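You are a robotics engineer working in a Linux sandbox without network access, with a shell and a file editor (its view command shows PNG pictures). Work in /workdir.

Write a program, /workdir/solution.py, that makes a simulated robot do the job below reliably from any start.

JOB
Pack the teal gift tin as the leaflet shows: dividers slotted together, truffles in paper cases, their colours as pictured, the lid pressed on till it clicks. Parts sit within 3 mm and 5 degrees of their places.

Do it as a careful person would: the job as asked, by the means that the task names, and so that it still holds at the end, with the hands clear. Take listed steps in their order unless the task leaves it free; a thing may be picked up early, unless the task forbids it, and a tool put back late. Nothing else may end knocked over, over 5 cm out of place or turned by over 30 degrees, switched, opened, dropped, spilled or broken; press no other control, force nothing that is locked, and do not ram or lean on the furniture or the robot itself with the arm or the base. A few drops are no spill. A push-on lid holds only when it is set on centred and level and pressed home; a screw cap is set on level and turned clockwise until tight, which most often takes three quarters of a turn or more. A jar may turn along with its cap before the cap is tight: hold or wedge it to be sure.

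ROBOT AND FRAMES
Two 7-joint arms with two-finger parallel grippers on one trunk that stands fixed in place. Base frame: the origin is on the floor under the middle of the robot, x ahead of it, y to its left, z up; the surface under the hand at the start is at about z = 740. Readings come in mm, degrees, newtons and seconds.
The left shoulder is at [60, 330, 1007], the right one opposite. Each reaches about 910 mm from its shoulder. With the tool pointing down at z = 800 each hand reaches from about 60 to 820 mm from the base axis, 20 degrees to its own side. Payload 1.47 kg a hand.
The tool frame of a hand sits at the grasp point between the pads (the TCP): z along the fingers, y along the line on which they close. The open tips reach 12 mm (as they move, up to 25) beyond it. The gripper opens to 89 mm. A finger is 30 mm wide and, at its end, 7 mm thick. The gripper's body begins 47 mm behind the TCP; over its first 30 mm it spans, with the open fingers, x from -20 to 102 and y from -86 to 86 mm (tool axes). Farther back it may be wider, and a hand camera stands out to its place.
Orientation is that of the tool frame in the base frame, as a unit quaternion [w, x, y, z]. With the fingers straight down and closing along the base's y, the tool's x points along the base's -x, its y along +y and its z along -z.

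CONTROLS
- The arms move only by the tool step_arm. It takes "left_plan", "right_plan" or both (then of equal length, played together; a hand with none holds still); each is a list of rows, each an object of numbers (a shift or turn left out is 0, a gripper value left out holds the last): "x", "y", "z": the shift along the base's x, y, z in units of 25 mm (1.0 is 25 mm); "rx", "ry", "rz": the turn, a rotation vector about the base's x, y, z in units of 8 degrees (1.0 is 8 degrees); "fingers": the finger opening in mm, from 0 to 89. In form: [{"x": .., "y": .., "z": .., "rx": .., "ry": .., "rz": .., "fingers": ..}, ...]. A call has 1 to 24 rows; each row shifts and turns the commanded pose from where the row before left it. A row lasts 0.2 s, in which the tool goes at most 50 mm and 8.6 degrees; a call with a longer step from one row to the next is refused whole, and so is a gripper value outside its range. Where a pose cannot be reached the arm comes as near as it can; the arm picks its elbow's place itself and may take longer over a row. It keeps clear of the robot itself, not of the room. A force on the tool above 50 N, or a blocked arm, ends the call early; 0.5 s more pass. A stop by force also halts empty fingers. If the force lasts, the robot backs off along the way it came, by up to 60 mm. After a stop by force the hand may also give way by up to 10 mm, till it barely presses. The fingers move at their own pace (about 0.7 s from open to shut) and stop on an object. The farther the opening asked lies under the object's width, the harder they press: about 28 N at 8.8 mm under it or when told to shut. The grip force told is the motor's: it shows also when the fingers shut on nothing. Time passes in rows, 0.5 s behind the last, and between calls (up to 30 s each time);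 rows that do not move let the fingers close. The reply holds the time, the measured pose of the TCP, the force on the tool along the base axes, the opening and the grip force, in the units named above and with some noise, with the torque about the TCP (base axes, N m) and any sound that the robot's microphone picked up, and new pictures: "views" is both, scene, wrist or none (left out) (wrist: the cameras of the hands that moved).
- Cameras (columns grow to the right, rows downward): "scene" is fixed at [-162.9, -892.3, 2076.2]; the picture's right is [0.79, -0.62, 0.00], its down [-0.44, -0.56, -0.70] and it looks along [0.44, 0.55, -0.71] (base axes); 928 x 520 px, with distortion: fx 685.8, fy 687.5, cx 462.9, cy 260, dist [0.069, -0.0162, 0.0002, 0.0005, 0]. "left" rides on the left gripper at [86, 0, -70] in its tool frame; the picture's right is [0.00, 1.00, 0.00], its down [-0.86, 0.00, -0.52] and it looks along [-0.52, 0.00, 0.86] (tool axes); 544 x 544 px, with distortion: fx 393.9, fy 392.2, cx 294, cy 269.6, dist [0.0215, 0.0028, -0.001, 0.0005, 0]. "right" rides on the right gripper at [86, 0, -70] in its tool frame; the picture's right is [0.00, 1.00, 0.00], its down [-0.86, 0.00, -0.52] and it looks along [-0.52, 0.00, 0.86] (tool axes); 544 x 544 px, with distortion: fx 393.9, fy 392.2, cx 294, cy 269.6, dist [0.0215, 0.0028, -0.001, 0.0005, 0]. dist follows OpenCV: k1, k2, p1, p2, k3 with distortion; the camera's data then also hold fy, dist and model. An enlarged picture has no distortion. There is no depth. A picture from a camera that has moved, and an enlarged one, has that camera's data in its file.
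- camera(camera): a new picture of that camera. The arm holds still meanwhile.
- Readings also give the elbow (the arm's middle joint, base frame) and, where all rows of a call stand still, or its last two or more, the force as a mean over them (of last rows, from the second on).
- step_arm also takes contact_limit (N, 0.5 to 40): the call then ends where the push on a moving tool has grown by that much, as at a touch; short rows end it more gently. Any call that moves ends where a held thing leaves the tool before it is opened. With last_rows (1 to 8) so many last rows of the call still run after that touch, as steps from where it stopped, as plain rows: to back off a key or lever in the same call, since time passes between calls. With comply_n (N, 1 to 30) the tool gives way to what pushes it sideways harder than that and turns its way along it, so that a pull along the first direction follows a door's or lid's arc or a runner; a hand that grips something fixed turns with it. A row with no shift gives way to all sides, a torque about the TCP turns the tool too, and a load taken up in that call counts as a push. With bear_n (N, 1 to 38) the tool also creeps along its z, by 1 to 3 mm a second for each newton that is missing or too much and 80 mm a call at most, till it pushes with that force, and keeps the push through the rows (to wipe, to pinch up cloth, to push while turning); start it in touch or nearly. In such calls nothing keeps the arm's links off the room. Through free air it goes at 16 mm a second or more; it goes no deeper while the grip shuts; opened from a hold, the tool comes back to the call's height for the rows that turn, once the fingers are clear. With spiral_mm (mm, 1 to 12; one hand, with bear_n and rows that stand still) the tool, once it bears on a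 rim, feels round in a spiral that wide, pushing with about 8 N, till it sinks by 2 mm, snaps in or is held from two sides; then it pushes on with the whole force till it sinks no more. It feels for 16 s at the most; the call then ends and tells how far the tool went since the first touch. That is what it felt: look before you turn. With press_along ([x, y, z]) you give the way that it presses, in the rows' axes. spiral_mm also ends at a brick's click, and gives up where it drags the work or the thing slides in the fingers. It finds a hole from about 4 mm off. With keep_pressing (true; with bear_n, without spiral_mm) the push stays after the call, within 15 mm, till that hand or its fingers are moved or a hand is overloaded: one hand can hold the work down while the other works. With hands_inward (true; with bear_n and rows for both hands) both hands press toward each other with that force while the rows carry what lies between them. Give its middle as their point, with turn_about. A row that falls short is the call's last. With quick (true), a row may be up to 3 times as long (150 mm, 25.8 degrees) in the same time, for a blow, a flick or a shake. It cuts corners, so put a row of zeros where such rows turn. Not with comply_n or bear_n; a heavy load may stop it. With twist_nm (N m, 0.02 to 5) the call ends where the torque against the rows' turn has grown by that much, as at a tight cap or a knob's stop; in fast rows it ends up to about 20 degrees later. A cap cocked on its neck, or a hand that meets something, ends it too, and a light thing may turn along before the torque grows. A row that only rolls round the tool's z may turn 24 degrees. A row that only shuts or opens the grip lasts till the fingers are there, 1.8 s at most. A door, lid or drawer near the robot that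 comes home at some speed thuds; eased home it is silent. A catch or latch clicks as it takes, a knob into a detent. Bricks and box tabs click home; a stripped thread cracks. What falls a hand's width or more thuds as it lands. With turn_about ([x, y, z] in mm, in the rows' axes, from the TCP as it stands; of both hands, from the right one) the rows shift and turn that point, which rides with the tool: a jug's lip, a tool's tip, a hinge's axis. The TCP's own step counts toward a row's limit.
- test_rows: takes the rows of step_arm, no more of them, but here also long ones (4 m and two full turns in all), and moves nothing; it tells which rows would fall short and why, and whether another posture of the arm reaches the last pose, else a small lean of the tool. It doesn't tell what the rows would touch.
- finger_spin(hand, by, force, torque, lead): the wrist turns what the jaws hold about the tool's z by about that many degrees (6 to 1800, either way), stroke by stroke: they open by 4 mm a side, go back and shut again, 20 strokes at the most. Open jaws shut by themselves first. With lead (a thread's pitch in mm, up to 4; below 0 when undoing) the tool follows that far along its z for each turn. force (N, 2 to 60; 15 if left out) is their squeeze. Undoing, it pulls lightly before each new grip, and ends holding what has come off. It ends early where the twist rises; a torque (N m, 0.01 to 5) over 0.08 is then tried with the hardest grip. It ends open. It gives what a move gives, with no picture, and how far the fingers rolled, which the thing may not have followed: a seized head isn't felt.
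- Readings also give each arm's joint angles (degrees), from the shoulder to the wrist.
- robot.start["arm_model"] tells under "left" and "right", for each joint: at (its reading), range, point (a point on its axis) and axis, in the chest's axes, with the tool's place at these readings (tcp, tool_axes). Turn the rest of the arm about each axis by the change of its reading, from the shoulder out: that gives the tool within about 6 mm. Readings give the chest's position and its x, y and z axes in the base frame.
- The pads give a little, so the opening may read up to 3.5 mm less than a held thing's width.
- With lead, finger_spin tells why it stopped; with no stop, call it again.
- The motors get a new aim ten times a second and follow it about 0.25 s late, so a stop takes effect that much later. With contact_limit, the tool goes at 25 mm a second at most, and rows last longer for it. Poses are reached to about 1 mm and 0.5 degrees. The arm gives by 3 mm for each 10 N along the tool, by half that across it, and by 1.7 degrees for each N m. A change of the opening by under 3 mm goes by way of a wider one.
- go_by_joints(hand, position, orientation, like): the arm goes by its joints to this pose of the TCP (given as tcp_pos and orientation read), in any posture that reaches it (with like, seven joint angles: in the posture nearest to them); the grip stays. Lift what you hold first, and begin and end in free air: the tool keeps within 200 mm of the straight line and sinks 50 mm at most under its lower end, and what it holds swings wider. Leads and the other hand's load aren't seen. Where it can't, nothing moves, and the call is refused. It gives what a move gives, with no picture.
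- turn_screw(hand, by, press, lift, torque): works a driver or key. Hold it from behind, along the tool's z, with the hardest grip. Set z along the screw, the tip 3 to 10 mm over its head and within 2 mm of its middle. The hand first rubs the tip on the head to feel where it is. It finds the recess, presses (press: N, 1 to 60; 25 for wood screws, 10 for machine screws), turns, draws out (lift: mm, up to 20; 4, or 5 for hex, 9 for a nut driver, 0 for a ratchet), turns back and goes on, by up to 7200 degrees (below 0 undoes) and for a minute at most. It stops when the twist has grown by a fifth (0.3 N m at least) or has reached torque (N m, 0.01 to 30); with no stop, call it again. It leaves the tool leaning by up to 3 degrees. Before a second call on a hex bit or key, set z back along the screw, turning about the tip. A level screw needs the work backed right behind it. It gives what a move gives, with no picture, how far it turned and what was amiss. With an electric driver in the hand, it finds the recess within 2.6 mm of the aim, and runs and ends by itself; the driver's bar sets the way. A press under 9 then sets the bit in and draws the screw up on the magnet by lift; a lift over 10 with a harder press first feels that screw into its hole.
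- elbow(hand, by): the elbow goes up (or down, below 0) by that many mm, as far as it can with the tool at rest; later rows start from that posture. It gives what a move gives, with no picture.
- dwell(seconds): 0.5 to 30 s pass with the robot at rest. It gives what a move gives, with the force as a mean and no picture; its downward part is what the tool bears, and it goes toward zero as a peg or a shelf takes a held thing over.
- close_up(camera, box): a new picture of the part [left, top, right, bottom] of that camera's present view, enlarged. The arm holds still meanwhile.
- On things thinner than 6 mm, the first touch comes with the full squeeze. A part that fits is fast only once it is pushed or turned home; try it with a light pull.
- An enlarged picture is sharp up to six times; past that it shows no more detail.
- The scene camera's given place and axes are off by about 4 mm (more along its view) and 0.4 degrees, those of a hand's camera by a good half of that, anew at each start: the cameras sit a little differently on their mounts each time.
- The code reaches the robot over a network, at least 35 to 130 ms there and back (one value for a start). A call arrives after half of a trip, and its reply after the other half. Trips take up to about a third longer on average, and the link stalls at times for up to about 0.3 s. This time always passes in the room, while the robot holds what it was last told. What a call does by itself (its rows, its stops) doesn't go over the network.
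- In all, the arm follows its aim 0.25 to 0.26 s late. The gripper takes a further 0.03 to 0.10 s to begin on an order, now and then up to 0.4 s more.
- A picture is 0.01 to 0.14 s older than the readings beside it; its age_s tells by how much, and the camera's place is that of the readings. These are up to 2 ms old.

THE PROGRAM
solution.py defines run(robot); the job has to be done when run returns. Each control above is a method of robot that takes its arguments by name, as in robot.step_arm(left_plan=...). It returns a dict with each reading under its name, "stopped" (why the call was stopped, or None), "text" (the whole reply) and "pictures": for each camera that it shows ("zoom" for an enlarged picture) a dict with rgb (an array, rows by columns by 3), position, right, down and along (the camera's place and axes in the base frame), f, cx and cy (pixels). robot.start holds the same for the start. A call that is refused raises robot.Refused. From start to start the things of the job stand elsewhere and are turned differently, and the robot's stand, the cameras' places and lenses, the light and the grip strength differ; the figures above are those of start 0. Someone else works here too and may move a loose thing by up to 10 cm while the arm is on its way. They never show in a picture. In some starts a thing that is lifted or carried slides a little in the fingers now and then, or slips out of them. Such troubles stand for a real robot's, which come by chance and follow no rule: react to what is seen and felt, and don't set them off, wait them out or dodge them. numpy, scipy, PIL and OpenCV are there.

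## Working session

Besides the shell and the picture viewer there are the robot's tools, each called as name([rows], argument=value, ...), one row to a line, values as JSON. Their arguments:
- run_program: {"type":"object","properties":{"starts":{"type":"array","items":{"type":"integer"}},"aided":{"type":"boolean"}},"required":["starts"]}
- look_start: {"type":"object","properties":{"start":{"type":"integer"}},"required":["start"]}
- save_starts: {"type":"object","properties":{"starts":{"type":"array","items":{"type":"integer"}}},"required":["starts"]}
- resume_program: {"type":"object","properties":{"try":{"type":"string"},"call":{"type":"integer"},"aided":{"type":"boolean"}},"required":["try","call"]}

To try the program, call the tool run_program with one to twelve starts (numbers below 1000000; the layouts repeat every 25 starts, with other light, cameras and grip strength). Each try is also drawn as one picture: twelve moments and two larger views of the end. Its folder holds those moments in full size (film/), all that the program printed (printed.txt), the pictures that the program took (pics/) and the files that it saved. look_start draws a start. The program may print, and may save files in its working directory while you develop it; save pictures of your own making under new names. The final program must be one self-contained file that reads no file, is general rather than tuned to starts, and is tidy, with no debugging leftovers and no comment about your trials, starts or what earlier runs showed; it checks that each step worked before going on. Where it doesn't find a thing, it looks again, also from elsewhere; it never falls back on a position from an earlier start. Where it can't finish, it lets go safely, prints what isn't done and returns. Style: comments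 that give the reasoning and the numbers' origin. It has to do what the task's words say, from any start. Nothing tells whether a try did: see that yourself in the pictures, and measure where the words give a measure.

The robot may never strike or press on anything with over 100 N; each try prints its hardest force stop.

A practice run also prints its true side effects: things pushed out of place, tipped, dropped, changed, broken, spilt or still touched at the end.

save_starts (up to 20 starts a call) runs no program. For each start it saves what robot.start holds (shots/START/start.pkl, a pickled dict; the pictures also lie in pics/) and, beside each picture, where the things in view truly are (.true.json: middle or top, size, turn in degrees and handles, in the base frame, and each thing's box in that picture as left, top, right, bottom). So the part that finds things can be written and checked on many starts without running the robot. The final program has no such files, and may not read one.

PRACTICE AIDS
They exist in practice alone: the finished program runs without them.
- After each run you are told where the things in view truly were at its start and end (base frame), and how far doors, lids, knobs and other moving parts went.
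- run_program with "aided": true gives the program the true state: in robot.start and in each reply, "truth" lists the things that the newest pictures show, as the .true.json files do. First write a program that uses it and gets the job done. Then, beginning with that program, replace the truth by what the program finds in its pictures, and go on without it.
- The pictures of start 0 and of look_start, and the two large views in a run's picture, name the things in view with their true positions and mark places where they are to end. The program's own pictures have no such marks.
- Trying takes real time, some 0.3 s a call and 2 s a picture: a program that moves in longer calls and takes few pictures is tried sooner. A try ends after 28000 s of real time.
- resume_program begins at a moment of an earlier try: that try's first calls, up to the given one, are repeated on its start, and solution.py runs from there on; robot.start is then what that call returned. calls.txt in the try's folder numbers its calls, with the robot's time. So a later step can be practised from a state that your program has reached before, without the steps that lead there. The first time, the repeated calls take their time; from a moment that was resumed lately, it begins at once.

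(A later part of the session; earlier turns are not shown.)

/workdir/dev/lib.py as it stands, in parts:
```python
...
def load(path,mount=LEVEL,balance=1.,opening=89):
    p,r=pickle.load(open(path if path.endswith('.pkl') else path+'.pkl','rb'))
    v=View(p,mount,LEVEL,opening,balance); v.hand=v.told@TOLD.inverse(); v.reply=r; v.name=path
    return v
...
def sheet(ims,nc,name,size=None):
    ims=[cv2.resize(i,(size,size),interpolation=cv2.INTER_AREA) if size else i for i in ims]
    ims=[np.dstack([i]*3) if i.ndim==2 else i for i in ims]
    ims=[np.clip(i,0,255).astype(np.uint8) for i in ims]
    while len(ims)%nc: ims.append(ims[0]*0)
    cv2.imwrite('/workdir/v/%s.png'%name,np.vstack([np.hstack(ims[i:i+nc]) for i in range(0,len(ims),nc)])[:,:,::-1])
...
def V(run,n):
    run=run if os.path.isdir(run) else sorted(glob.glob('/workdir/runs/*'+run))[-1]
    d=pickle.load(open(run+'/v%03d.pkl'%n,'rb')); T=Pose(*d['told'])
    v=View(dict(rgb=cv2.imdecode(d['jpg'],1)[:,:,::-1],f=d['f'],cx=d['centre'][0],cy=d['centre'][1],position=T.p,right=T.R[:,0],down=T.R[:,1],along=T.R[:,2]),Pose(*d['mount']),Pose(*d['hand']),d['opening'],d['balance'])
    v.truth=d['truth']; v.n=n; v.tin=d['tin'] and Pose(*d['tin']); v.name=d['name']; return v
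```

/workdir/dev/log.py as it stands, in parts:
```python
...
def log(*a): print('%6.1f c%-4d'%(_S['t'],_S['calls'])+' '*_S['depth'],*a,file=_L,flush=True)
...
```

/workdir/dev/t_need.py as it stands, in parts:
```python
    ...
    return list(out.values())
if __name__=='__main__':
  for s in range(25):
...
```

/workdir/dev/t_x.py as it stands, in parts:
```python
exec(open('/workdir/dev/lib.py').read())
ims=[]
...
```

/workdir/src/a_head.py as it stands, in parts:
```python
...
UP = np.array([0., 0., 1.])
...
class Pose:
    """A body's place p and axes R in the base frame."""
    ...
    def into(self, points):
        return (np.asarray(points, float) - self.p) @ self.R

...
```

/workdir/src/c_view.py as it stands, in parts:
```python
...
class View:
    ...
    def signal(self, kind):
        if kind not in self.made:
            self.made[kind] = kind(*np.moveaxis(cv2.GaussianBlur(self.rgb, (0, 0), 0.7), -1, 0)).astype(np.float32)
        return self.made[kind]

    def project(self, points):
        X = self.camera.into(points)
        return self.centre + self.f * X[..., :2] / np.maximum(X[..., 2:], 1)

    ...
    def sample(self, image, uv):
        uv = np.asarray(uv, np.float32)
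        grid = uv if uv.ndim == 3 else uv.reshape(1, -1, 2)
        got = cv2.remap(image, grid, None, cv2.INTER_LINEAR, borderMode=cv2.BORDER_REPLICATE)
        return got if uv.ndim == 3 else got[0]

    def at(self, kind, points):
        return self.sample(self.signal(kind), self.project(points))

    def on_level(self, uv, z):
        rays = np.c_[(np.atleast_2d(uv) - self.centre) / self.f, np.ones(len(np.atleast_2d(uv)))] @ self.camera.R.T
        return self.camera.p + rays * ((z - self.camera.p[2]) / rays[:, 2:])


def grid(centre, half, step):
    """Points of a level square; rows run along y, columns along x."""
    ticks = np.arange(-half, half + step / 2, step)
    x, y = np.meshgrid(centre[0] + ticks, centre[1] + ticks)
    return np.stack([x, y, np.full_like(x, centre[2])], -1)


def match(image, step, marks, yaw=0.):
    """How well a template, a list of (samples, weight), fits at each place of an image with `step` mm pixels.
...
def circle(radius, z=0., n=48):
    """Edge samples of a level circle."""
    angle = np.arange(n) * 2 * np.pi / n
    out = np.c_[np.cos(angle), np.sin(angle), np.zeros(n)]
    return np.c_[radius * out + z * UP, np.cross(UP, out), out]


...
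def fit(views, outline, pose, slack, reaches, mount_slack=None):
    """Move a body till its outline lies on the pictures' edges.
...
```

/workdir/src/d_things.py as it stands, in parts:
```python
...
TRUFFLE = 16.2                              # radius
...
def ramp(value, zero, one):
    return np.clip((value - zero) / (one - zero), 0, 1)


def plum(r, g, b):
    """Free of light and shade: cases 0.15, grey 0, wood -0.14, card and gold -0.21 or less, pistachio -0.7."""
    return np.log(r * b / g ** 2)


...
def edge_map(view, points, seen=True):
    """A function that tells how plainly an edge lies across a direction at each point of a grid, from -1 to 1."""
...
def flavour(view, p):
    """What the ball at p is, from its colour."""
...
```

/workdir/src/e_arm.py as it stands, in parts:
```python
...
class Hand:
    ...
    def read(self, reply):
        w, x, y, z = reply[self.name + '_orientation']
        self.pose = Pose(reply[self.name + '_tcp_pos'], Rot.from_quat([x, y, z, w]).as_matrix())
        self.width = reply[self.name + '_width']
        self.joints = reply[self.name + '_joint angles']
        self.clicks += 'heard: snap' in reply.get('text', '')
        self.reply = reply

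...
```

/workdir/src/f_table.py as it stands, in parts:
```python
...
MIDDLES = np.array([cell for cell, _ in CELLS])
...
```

View /workdir/v/a.png

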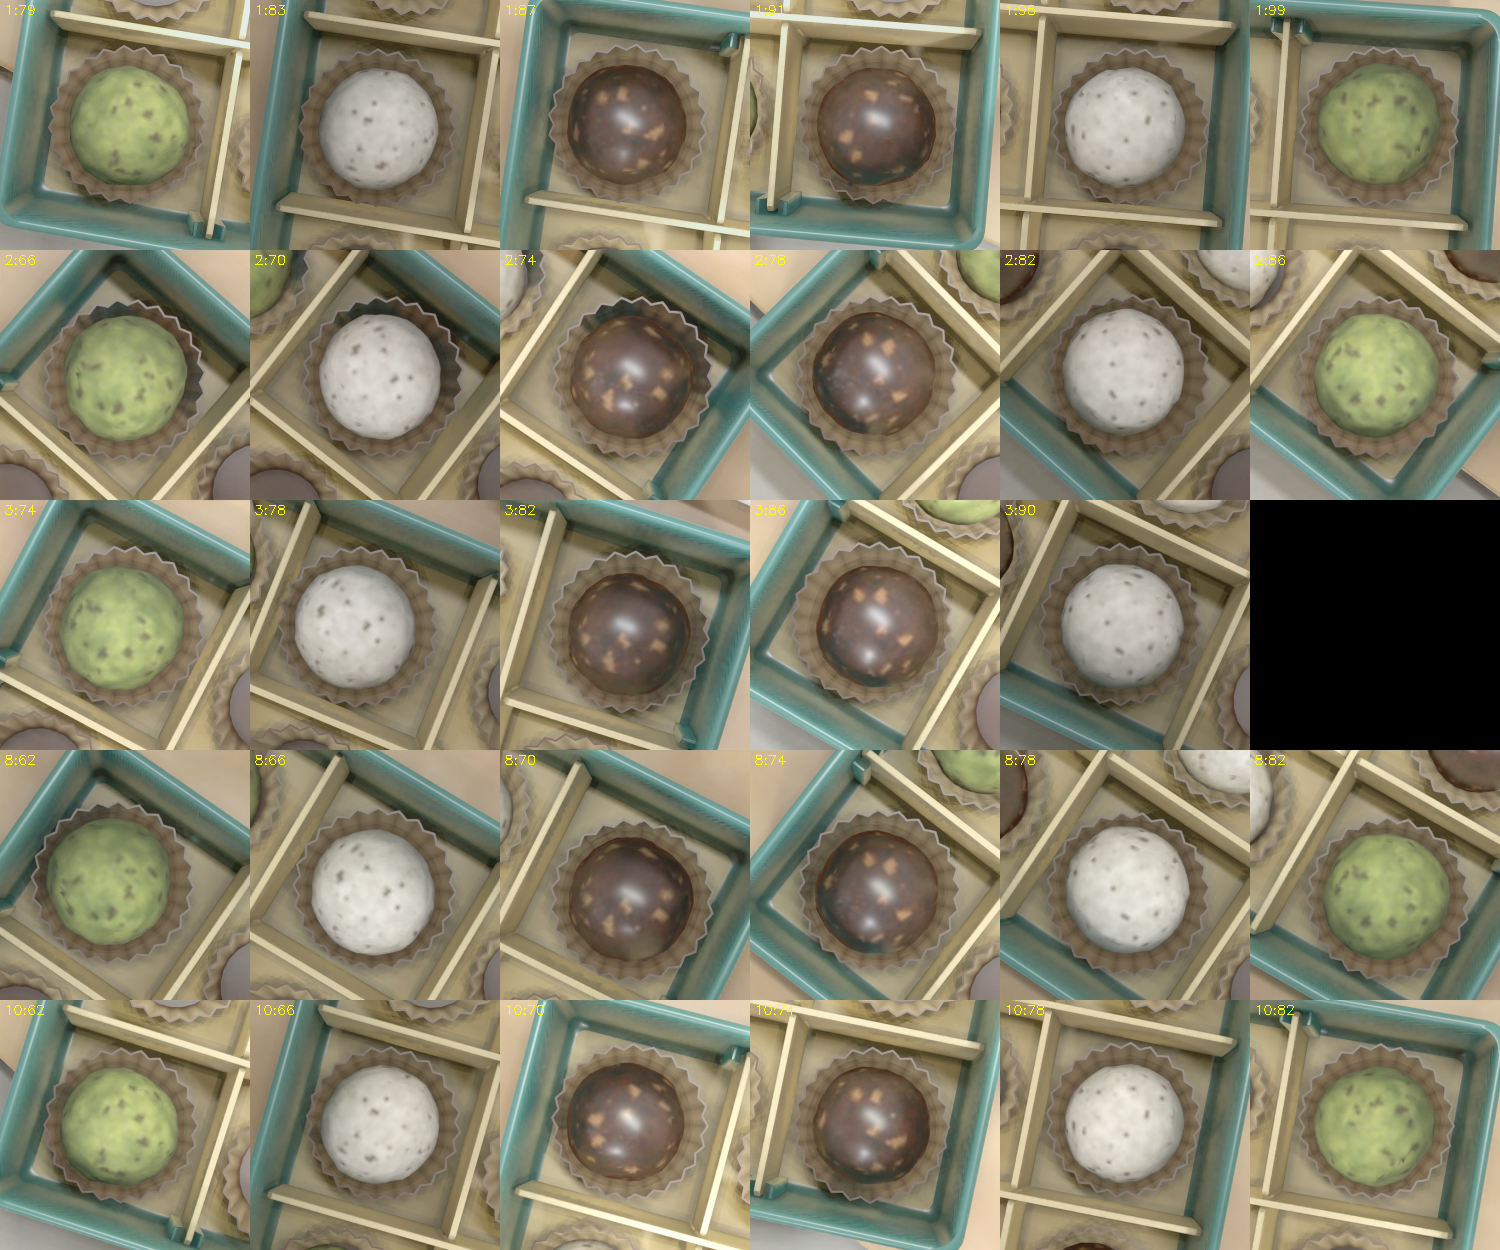

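```bash
cd /workdir && for s in 1 3; do grep -B5 -A3 "SLIP" runs/022_start$s/log.txt | cut -c1-190; done; grep -l "SLIP" runs/02[456]*/log.txt; grep -h -B1 -A2 "SLIP" runs/02[456]*/log.txt | cut -c1-150 | head -50
```

```text
 963.0 c708  = done the lid v100 False None
 976.8 c710  = spot_lid v101 (<792.1,-55.6,753.5 y-89.4 t0.0> 0.98) TRUE paper case [646.0, -72.0, 769.0] y43.0 t0
 976.8 c710  > take the lid right <792.1,-55.6,753.5 y-89.4 t0.0>
 984.6 c714   = approach right <786.1,-57.9,800.6 y20.6 t15.0> 16 -> -0.81 err [-0.3 -1. ]
 985.6 c715   = grip right 0 -> 21.90 28.1N
 987.5 c717   * SLIP at [328.5, 421.7, 979.4] [786.3, -58.9, 813.4]
 987.5 c717   * stopped in row 2 (right hand): the held thing left the tool; the commanded pose is now the measured one []
 987.5 c717  ! take Slip('it slipped out of the fingers')
 991.8 c721  = inspect  -> v102 TRUE tin [589.0, -65.0, 776.0] y20.0 (est-true [-1.   0.1]); l[ 1  0 20] y0 t0 s[27  0 20] y0 t2 s[-26   0  19] y0 t2 pa[ 2 -1  9] da[-1  0 17] pa[0 0 9] co[-
 824.3 c539   = examine truffle 6 (pistachio) [ 604.5 -176.3  774. ] -> (right [ 604.8 -176.   774. ]) TRUE pistachio truffle [604.0, -175.0, 774.0] y60.0 t0
 832.9 c546   = approach right <604.8,-176.2,800.1 y16.3 t0.5> 16 -> 0.99 err [0.1 0.4]
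 834.0 c547   = grip right 28.00 -> 30.90 8.7N
 836.2 c549  = take -> (right [-0.1  0.  27. ]) 
 836.2 c549  > put truffle 6 (pistachio) right [-0.1  0.  27. ]
 837.8 c550   * SLIP at [331.6, 421.5, 981.1] [480.3, -141.0, 857.9]
 837.8 c550   * stopped in row 4 (right hand): the held thing left the tool; the commanded pose is now the measured one []
 837.8 c550  ! put Slip('it slipped out of the fingers')
 839.9 c552  = inspect  -> v093 TRUE tin [482.0, -80.0, 776.0] y-83.0 (est-true [ 0.1 -1.2]); l[ 0  0 19] y0 t0 s[-26   0  20] y0 t0 s[26  0 19] y0 t0 pa[ 0 -6  9] da[ 2  0 18]t1 pa[0 0 9] c
runs/024_start14/log.txt
runs/024_start3/log.txt
runs/024_start6/log.txt
runs/025_start19/log.txt
runs/025_start23/log.txt
runs/025_start9/log.txt
runs/026_start10/log.txt
runs/026_start13/log.txt
runs/026_start20/log.txt
runs/026_start3/log.txt
runs/026_start4/log.txt
runs/026_start9/log.txt
 384.3 c291  = grip right 28 -> 30.30 4.6N
 385.6 c292  * SLIP at [329.8, 420.2, 980.2] [651.7, -330.8, 813.3]
 385.6 c292  * stopped in row 4 (right hand): the held thing left the tool; the commanded pose is now the measured one []
 388.0 c294  = grip right 36.50 -> 36.80 0.0N
--
 575.7 c431  = grip right 28 -> 27.50 5.1N
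 577.2 c432  * SLIP at [329.9, 420.0, 980.5] [665.3, -172.5, 814.6]
 577.2 c432  * stopped in row 5 (right hand): the held thing left the tool; the commanded pose is now the measured one []
 579.5 c434  = grip right 36 -> 36.40 0.0N
--
 158.5 c122  RES C pis 31.3 -26.5 0.5 40.0 -1.3 2.2 67
 167.1 c128  * SLIP at [330.0, 419.8, 979.9] [711.2, -274.6, 793.3]
 167.1 c128  * stopped in row 2 (right hand): the held thing left the tool; the commanded pose is now the measured one []
 171.5 c132  = grip right 28 -> 30.50 6.0N
--
 589.3 c498  = grip right 30.30 -> 45.50 0.3N
 590.1 c499  * SLIP at [330.1, 420.0, 979.9] [664.2, -125.7, 800.9]
 590.1 c499  * stopped in row 1 (right hand): the held thing left the tool; the commanded pose is now the measured one []
 591.7 c501  HELD [ 0.   0.  -0.5] 0 31.4 30.299999999999997
--
 632.6 c559  RES J coc 30.3 1.0 0.8 2.6 -29.4 3.2 0 93
 640.1 c563  * SLIP at [329.9, 420.0, 980.1] [662.1, -224.0, 799.9]
 640.1 c563  * stopped in row 1 (right hand): the held thing left the tool; the commanded pose is now the measured one []
 640.1 c563  = grip right 28.50 -> 29.10 0.0N
--
 307.8 c256  = grip right 35 -> 34.70 0.0N
 309.8 c257  * SLIP at [330.1, 419.7, 980.2] [603.3, -166.7, 799.2]
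 309.8 c257  * stopped in row 1 (right hand): the held thing left the tool; the commanded pose is now the measured one []
 309.8 c257  = grip right 30.50 -> 31.40 2.5N
--
 177.8 c145  = grip right 35 -> 35.00 0.1N
 180.1 c146  * SLIP at [330.1, 420.1, 979.8] [664.2, -165.8, 796.1]
 180.1 c146  * stopped in row 1 (right hand): the held thing left the tool; the commanded pose is now the measured one []
 180.1 c146  = grip right 30.90 -> 32.10 1.5N
--
 463.5 c388  = grip right 35 -> 34.70 0.0N
 465.4 c389  * SLIP at [330.1, 420.1, 979.8] [605.3, -283.2, 798.4]
 465.4 c389  * stopped in row 1 (right hand): the held thing left the tool; the commanded pose is now the measured one []
 465.4 c389  = grip right 30.60 -> 31.80 2.4N
--
 545.9 c458  = grip right 30.70 -> 31.70 6.5N
 547.0 c459  * SLIP at [330.0, 420.1, 979.8] [663.5, -225.3, 805.1]
 547.0 c459  * stopped in row 3 (right hand): the held thing left the tool; the commanded pose is now the measured one []
 548.4 c461  HELD [  0.   0. -16.] 0 30.5 30.7
--
 562.5 c473  = grip right 30.90 -> 32.00 27.0N
 563.3 c474  * SLIP at [330.0, 420.1, 979.8] [664.3, -224.8, 797.7]
 563.3 c474  * stopped in row 2 (right hand): the held thing left the tool; the commanded pose is now the measured one []
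 565.1 c476  HELD [-1. -1. -2.] 0 32.0 30.9
--
```

```bash
cd /workdir && cat > dev/t_cell.py <<'E'
exec(open('/workdir/dev/lib.py').read())
import re
def cells(runs):
    for run in runs:
        for n in sorted(set(int(m) for m in re.findall(r'= inspect +-> v(\d+)',open(run+'/log.txt').read()))):
            v=V(run,n); tin,sh=fit([v],tin_outline,v.tin,[2,2,0,0,0,1.5],[4,2,1.2])
            tt=[t for t in v.truth if 'gift' in t['name']]
            if not tt or sum('divider' in t['name'] and abs(tin.into(t['centre'])[1])<20 and abs(tin.into(t['centre'])[0])<40 for t in v.truth)<3: continue
            if 'the lid' in ''.join(l for l in open(run+'/log.txt') if 'v%03d'%n in l and 'done the lid' in l and 'None' not in l): continue
            for k,c in enumerate(MIDDLES):
                seat=tin.out(c); near=[t for t in v.truth if np.linalg.norm((np.array(t['centre'])-seat)[:2])<15]
                yield run,v,k,seat,next((t for t in near if 'truffle' in t['name']),None),next((t for t in near if 'case' in t['name']),None),tin.p-tt[0]['centre']
if __name__=='__main__':
    R=[]
    for run,v,k,seat,tr,ca,e in cells(sorted(glob.glob('runs/022_*'))):
        out=[]
        for r,z in ((TRUFFLE,17),(14.2,1)):
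            pts=grid(seat+z*UP,26,.6); sc=match(edge_map(v,pts),.6,[(s[None],1/24) for s in circle(r,n=24)])
            sc=np.where(np.abs(pts-seat)[...,:2].max(-1)<8,sc,-1); at=np.unravel_index(sc.argmax(),sc.shape); out+=[sc[at],pts[at]]
        p,sh=fit([v],truffle_outline,Pose(out[1],np.eye(3)),[1,1,0,0,0,0],[1.2,1.2])
        col=np.median(v.sample(v.rgb,v.project(out[1]+np.vstack([circle(4),circle(9)])[:,:3])),0)
        R.append((tr['name'][:3] if tr else 'case' if ca else 'none',out[0],out[2],sh,flavour(v,out[1]),col,(p.p-e-tr['centre'])[:2] if tr else [0,0],(out[1]-e-tr['centre'])[:2] if tr else [0,0]))
    for k in ('none','case','dar','coc','pis'):
        X=[r for r in R if r[0]==k]; P=lambda i:np.percentile(np.array([r[i] for r in X],float),[0,5,50,95,100],axis=0).T
        print(k,len(X),'ball',P(1),'disc',P(2),'diff',np.percentile([r[1]-r[2] for r in X],[0,5,50,95,100]),'share',P(3),{f:sum(r[4]==f for r in X) for f in set(r[4] for r in X)})
        if k in('dar','coc','pis'): print('   err fit',np.percentile([np.linalg.norm(r[6]) for r in X],[50,90,100]),'match',np.percentile([np.linalg.norm(r[7]) for r in X],[50,90,100]))
E
python3 dev/t_cell.py
```

```text
none 277 ball [0.34 0.39 0.49 0.61 0.66] disc [0.25 0.3  0.36 0.47 0.53] diff [-0.1  -0.    0.13  0.26  0.3 ] share [0.08 0.15 0.23 0.35 0.4 ] {None: 277}
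case 350 ball [0.72 0.79 0.86 0.92 0.96] disc [1. 1. 1. 1. 1.] diff [-0.28 -0.21 -0.14 -0.08 -0.04] share [0.12 0.25 0.35 0.46 0.52] {None: 2, 'dark': 341, 'coconut': 7}
dar 55 ball [0.82 0.83 0.91 0.95 0.96] disc [0.7  0.74 0.81 0.88 0.9 ] diff [-0.01  0.    0.1   0.17  0.2 ] share [0.21 0.32 0.67 0.81 0.81] {'dark': 55}
   err fit [0.79 3.28 8.52] match [1.02 3.58 8.27]
coc 55 ball [1. 1. 1. 1. 1.] disc [0.78 0.79 0.83 0.89 0.92] diff [0.08 0.11 0.17 0.21 0.22] share [0.52 0.56 0.65 0.71 0.71] {'coconut': 55}
   err fit [0.81 1.51 2.04] match [0.68 1.11 1.46]
pis 55 ball [1. 1. 1. 1. 1.] disc [0.73 0.75 0.83 0.86 0.88] diff [0.12 0.14 0.17 0.25 0.27] share [0.44 0.54 0.62 0.71 0.77] {'pistachio': 55}
   err fit [0.85 1.42 2.12] match [0.92 1.52 1.96]
```

```bash
cd /workdir && cat > dev/t_x.py <<'E'
__name__='x'
exec(open('/workdir/dev/t_cell.py').read())
ims=[];seen=set()
for run,v,k,seat,tr,ca,e in cells(sorted(glob.glob('runs/022_*'))):
    if tr and 'dark' in tr['name'] and (run,k) not in seen:
        seen.add((run,k)); pts=grid(seat+17*UP,30,.4); im=v.sample(v.rgb,v.project(pts))
        ims.append(np.clip(255*(im/255)**.7,0,255))
        for sig,a,b in ((plum,-.3,.3),(cocoa,-.5,.1)): ims.append(np.dstack([255*ramp(v.at(sig,pts),a,b)]*3))
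sheet(ims,9,'a')
E
rm -f v/a.png; python3 dev/t_x.py
```

```text
(no output)
```

View /workdir/v/a.png

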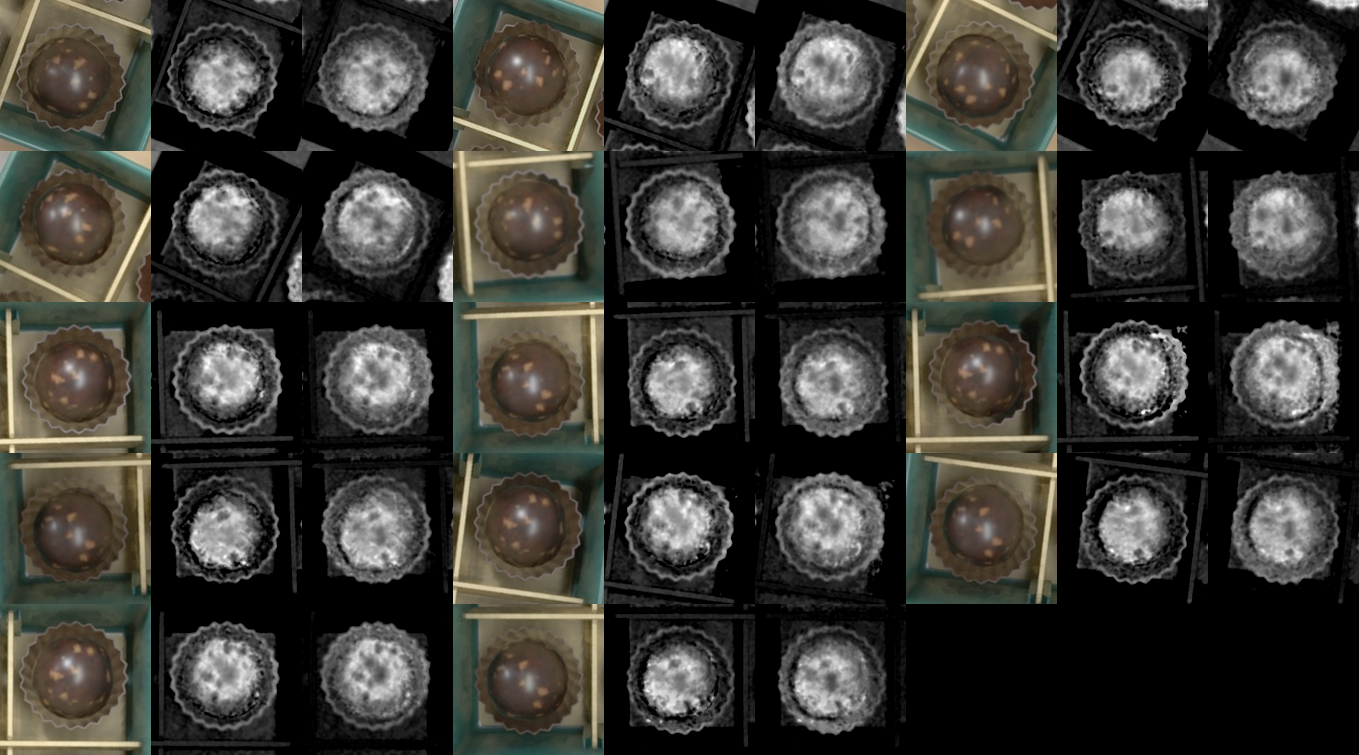

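```bash
cd /workdir && cat > dev/t_x.py <<'E'
__name__='x'
exec(open('/workdir/dev/t_cell.py').read())
def light(r,g,b): return np.log(g+15)
def shade(r,g,b): return -np.log(g+15)
def ring(v,kind,near,radius,half,gap=1.,soft=.1):
    pts=grid(near,half,.4); c=circle(1,n=36)[:,:3]
    at=lambda r: v.sample(v.signal(kind),v.project(pts.reshape(-1,1,3)+r*c))
    sc=np.tanh((at(radius-gap)-at(radius+gap))/soft).mean(1)
    return sc.max(),pts.reshape(-1,3)[sc.argmax()]
import itertools
C=[(run,v,k,seat,tr,ca,e) for run,v,k,seat,tr,ca,e in cells(sorted(glob.glob('runs/022_*'))) if tr and tr['tilt']<20]
for name,kind in (('dark',shade),('coc',light),('pis',light)):
  for rad,gap,soft in ((16.2,1,.1),(16.2,1,.3),(16.2,1.5,.3),(15.8,1,.3)):
    E=[];E2=[];S=[]
    for run,v,k,seat,tr,ca,e in C:
        if name in tr['name']:
            s,p=ring(v,kind,seat+17*UP,rad,7,gap,soft); E.append(np.linalg.norm((p-e-tr['centre'])[:2])); S.append(s)
            if ca: s,p=ring(v,shade,seat+19*UP,20.5,6,gap+.5,soft); E2.append(np.linalg.norm((p-e-ca['centre'])[:2]))
    print(name,rad,gap,soft,np.percentile(E,[50,90,100]),np.percentile(S,[0,50]),'case',np.percentile(E2,[50,90,100]))
E
python3 dev/t_x.py
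```

```text
dark 16.2 1 0.1 [0.89 1.8  2.39] [0.35 0.89] case [4.66 5.75 5.94]
dark 16.2 1 0.3 [0.85 1.81 3.43] [0.29 0.67] case [4.81 5.97 8.03]
dark 16.2 1.5 0.3 [1.06 2.11 4.2 ] [0.26 0.72] case [4.95 5.62 6.97]
dark 15.8 1 0.3 [0.73 1.49 2.17] [0.3  0.63] case [4.81 5.97 8.03]
coc 16.2 1 0.1 [0.64 1.03 1.42] [1. 1.] case [1.42 2.02 3.08]
coc 16.2 1 0.3 [0.64 1.03 1.42] [0.97 0.99] case [1.32 1.86 2.69]
coc 16.2 1.5 0.3 [0.67 1.24 1.65] [0.99 1.  ] case [1.61 2.13 2.77]
coc 15.8 1 0.3 [0.64 1.02 1.42] [0.94 0.96] case [1.32 1.86 2.69]
pis 16.2 1 0.1 [1.24 1.98 2.22] [0.98 0.99] case [1.46 2.82 3.74]
pis 16.2 1 0.3 [1.24 1.94 2.15] [0.78 0.87] case [1.32 2.8  3.74]
pis 16.2 1.5 0.3 [1.41 1.98 2.42] [0.87 0.94] case [1.76 3.96 4.29]
pis 15.8 1 0.3 [1.3 2.  2.3] [0.79 0.85] case [1.32 2.8  3.74]
```

```bash
cd /workdir && cat > dev/t_x.py <<'E'
__name__='x'
exec(open('/workdir/dev/t_cell.py').read())
def light(r,g,b): return np.log(g+15)
def shade(r,g,b): return -np.log(g+15)
def nutty(r,g,b): return -plum(r+12,g+12,b+12)
def paper(r,g,b): return plum(r+12,g+12,b+12)
def ring(v,kind,near,radius,half,gap=1.,soft=.1):
    pts=grid(near,half,.4); c=circle(1,n=72)[:,:3]
    at=lambda r: v.sample(v.signal(kind),v.project(pts.reshape(-1,1,3)+r*c))
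    sc=np.tanh((at(radius-gap)-at(radius+gap))/soft).mean(1)
    return sc.max(),pts.reshape(-1,3)[sc.argmax()]
C=[(run,v,k,seat,tr,ca,e) for run,v,k,seat,tr,ca,e in cells(sorted(glob.glob('runs/022_*'))) if tr and tr['tilt']<20]
C2=[]
for run in sorted(glob.glob('runs/022_*')):
    for f in sorted(glob.glob(run+'/v*.pkl')):
        n=int(f[-7:-4]); d=pickle.load(open(f,'rb'))
        if d['name']=='right' and d['opening']>80 and d['f']>1150 and n>40:
            v=V(run,n); mid=v.on_level(np.array(v.rgb.shape[:2])/2,777)[0]
            if abs(v.tin.into(mid)[:2]).max()>60: continue
            tin=V(run,n+1).tin; tin,_=fit([V(run,n+1)],tin_outline,tin,[2,2,0,0,0,1.5],[4,2,1.2]); v1=V(run,n+1)
            seat=min(tin.out(MIDDLES),key=lambda c:np.linalg.norm(c-mid)); near=[t for t in v1.truth if np.linalg.norm((np.array(t['centre'])-seat)[:2])<15]
            tt=[t for t in v1.truth if 'gift' in t['name']]
            C2.append((run,v,0,seat,next((t for t in near if 'truffle' in t['name']),None),next((t for t in near if 'case' in t['name']),None),tin.p-tt[0]['centre']))
for CC in (C,[c for c in C2 if c[4]]):
  for name,kind in (('dark',shade),('coc',light),('pis',nutty)):
    for rad,gap,soft in ((15.9,.8,.15),):
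        E=[];S=[]
        for run,v,k,seat,tr,ca,e in CC:
            if name in tr['name']: s,p=ring(v,kind,seat+17*UP,rad,7,gap,soft); E.append(np.linalg.norm((p-e-tr['centre'])[:2])); S.append(s)
        print(name,len(E),rad,gap,soft,np.percentile(E,[50,90,100]),np.percentile(S,[0,50]))
  for kind in (paper,cocoa):
    for rad,gap,soft in ((21.3,1,.1),(21.5,1.3,.1),(21.5,1.3,.05)):
        E=[]
        for run,v,k,seat,tr,ca,e in CC:
            if ca: s,p=ring(v,kind,np.r_[tr['centre'][:2]+e[:2],779],rad,3.2,gap,soft); E.append(np.linalg.norm((p-e-ca['centre'])[:2]))
        print('case',kind.__name__,rad,gap,soft,np.percentile(E,[50,90,100]))
E
python3 dev/t_x.py
```

```text
dark 55 15.9 0.8 0.15 [0.75 1.57 1.7 ] [0.45 0.77]
coc 55 15.9 0.8 0.15 [0.64 1.06 1.42] [0.98 0.99]
pis 52 15.9 0.8 0.15 [0.62 1.2  1.41] [0.75 0.8 ]
case paper 21.3 1 0.1 [0.6  1.08 1.84]
case paper 21.5 1.3 0.1 [0.6  1.08 1.84]
case paper 21.5 1.3 0.05 [0.6  1.19 2.13]
case cocoa 21.3 1 0.1 [0.6  1.08 1.84]
case cocoa 21.5 1.3 0.1 [0.62 1.16 1.89]
case cocoa 21.5 1.3 0.05 [0.63 1.13 1.89]
dark 14 15.9 0.8 0.15 [0.88 1.21 3.36] [0.48 0.77]
coc 14 15.9 0.8 0.15 [1.03 1.61 1.95] [0.98 0.99]
pis 13 15.9 0.8 0.15 [0.95 1.55 2.05] [0.72 0.79]
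case paper 21.3 1 0.1 [0.72 1.56 1.97]
case paper 21.5 1.3 0.1 [0.72 1.4  2.24]
case paper 21.5 1.3 0.05 [0.72 1.65 2.24]
case cocoa 21.3 1 0.1 [0.63 1.46 1.97]
case cocoa 21.5 1.3 0.1 [0.63 1.61 2.16]
case cocoa 21.5 1.3 0.05 [0.6  1.61 2.2 ]
```

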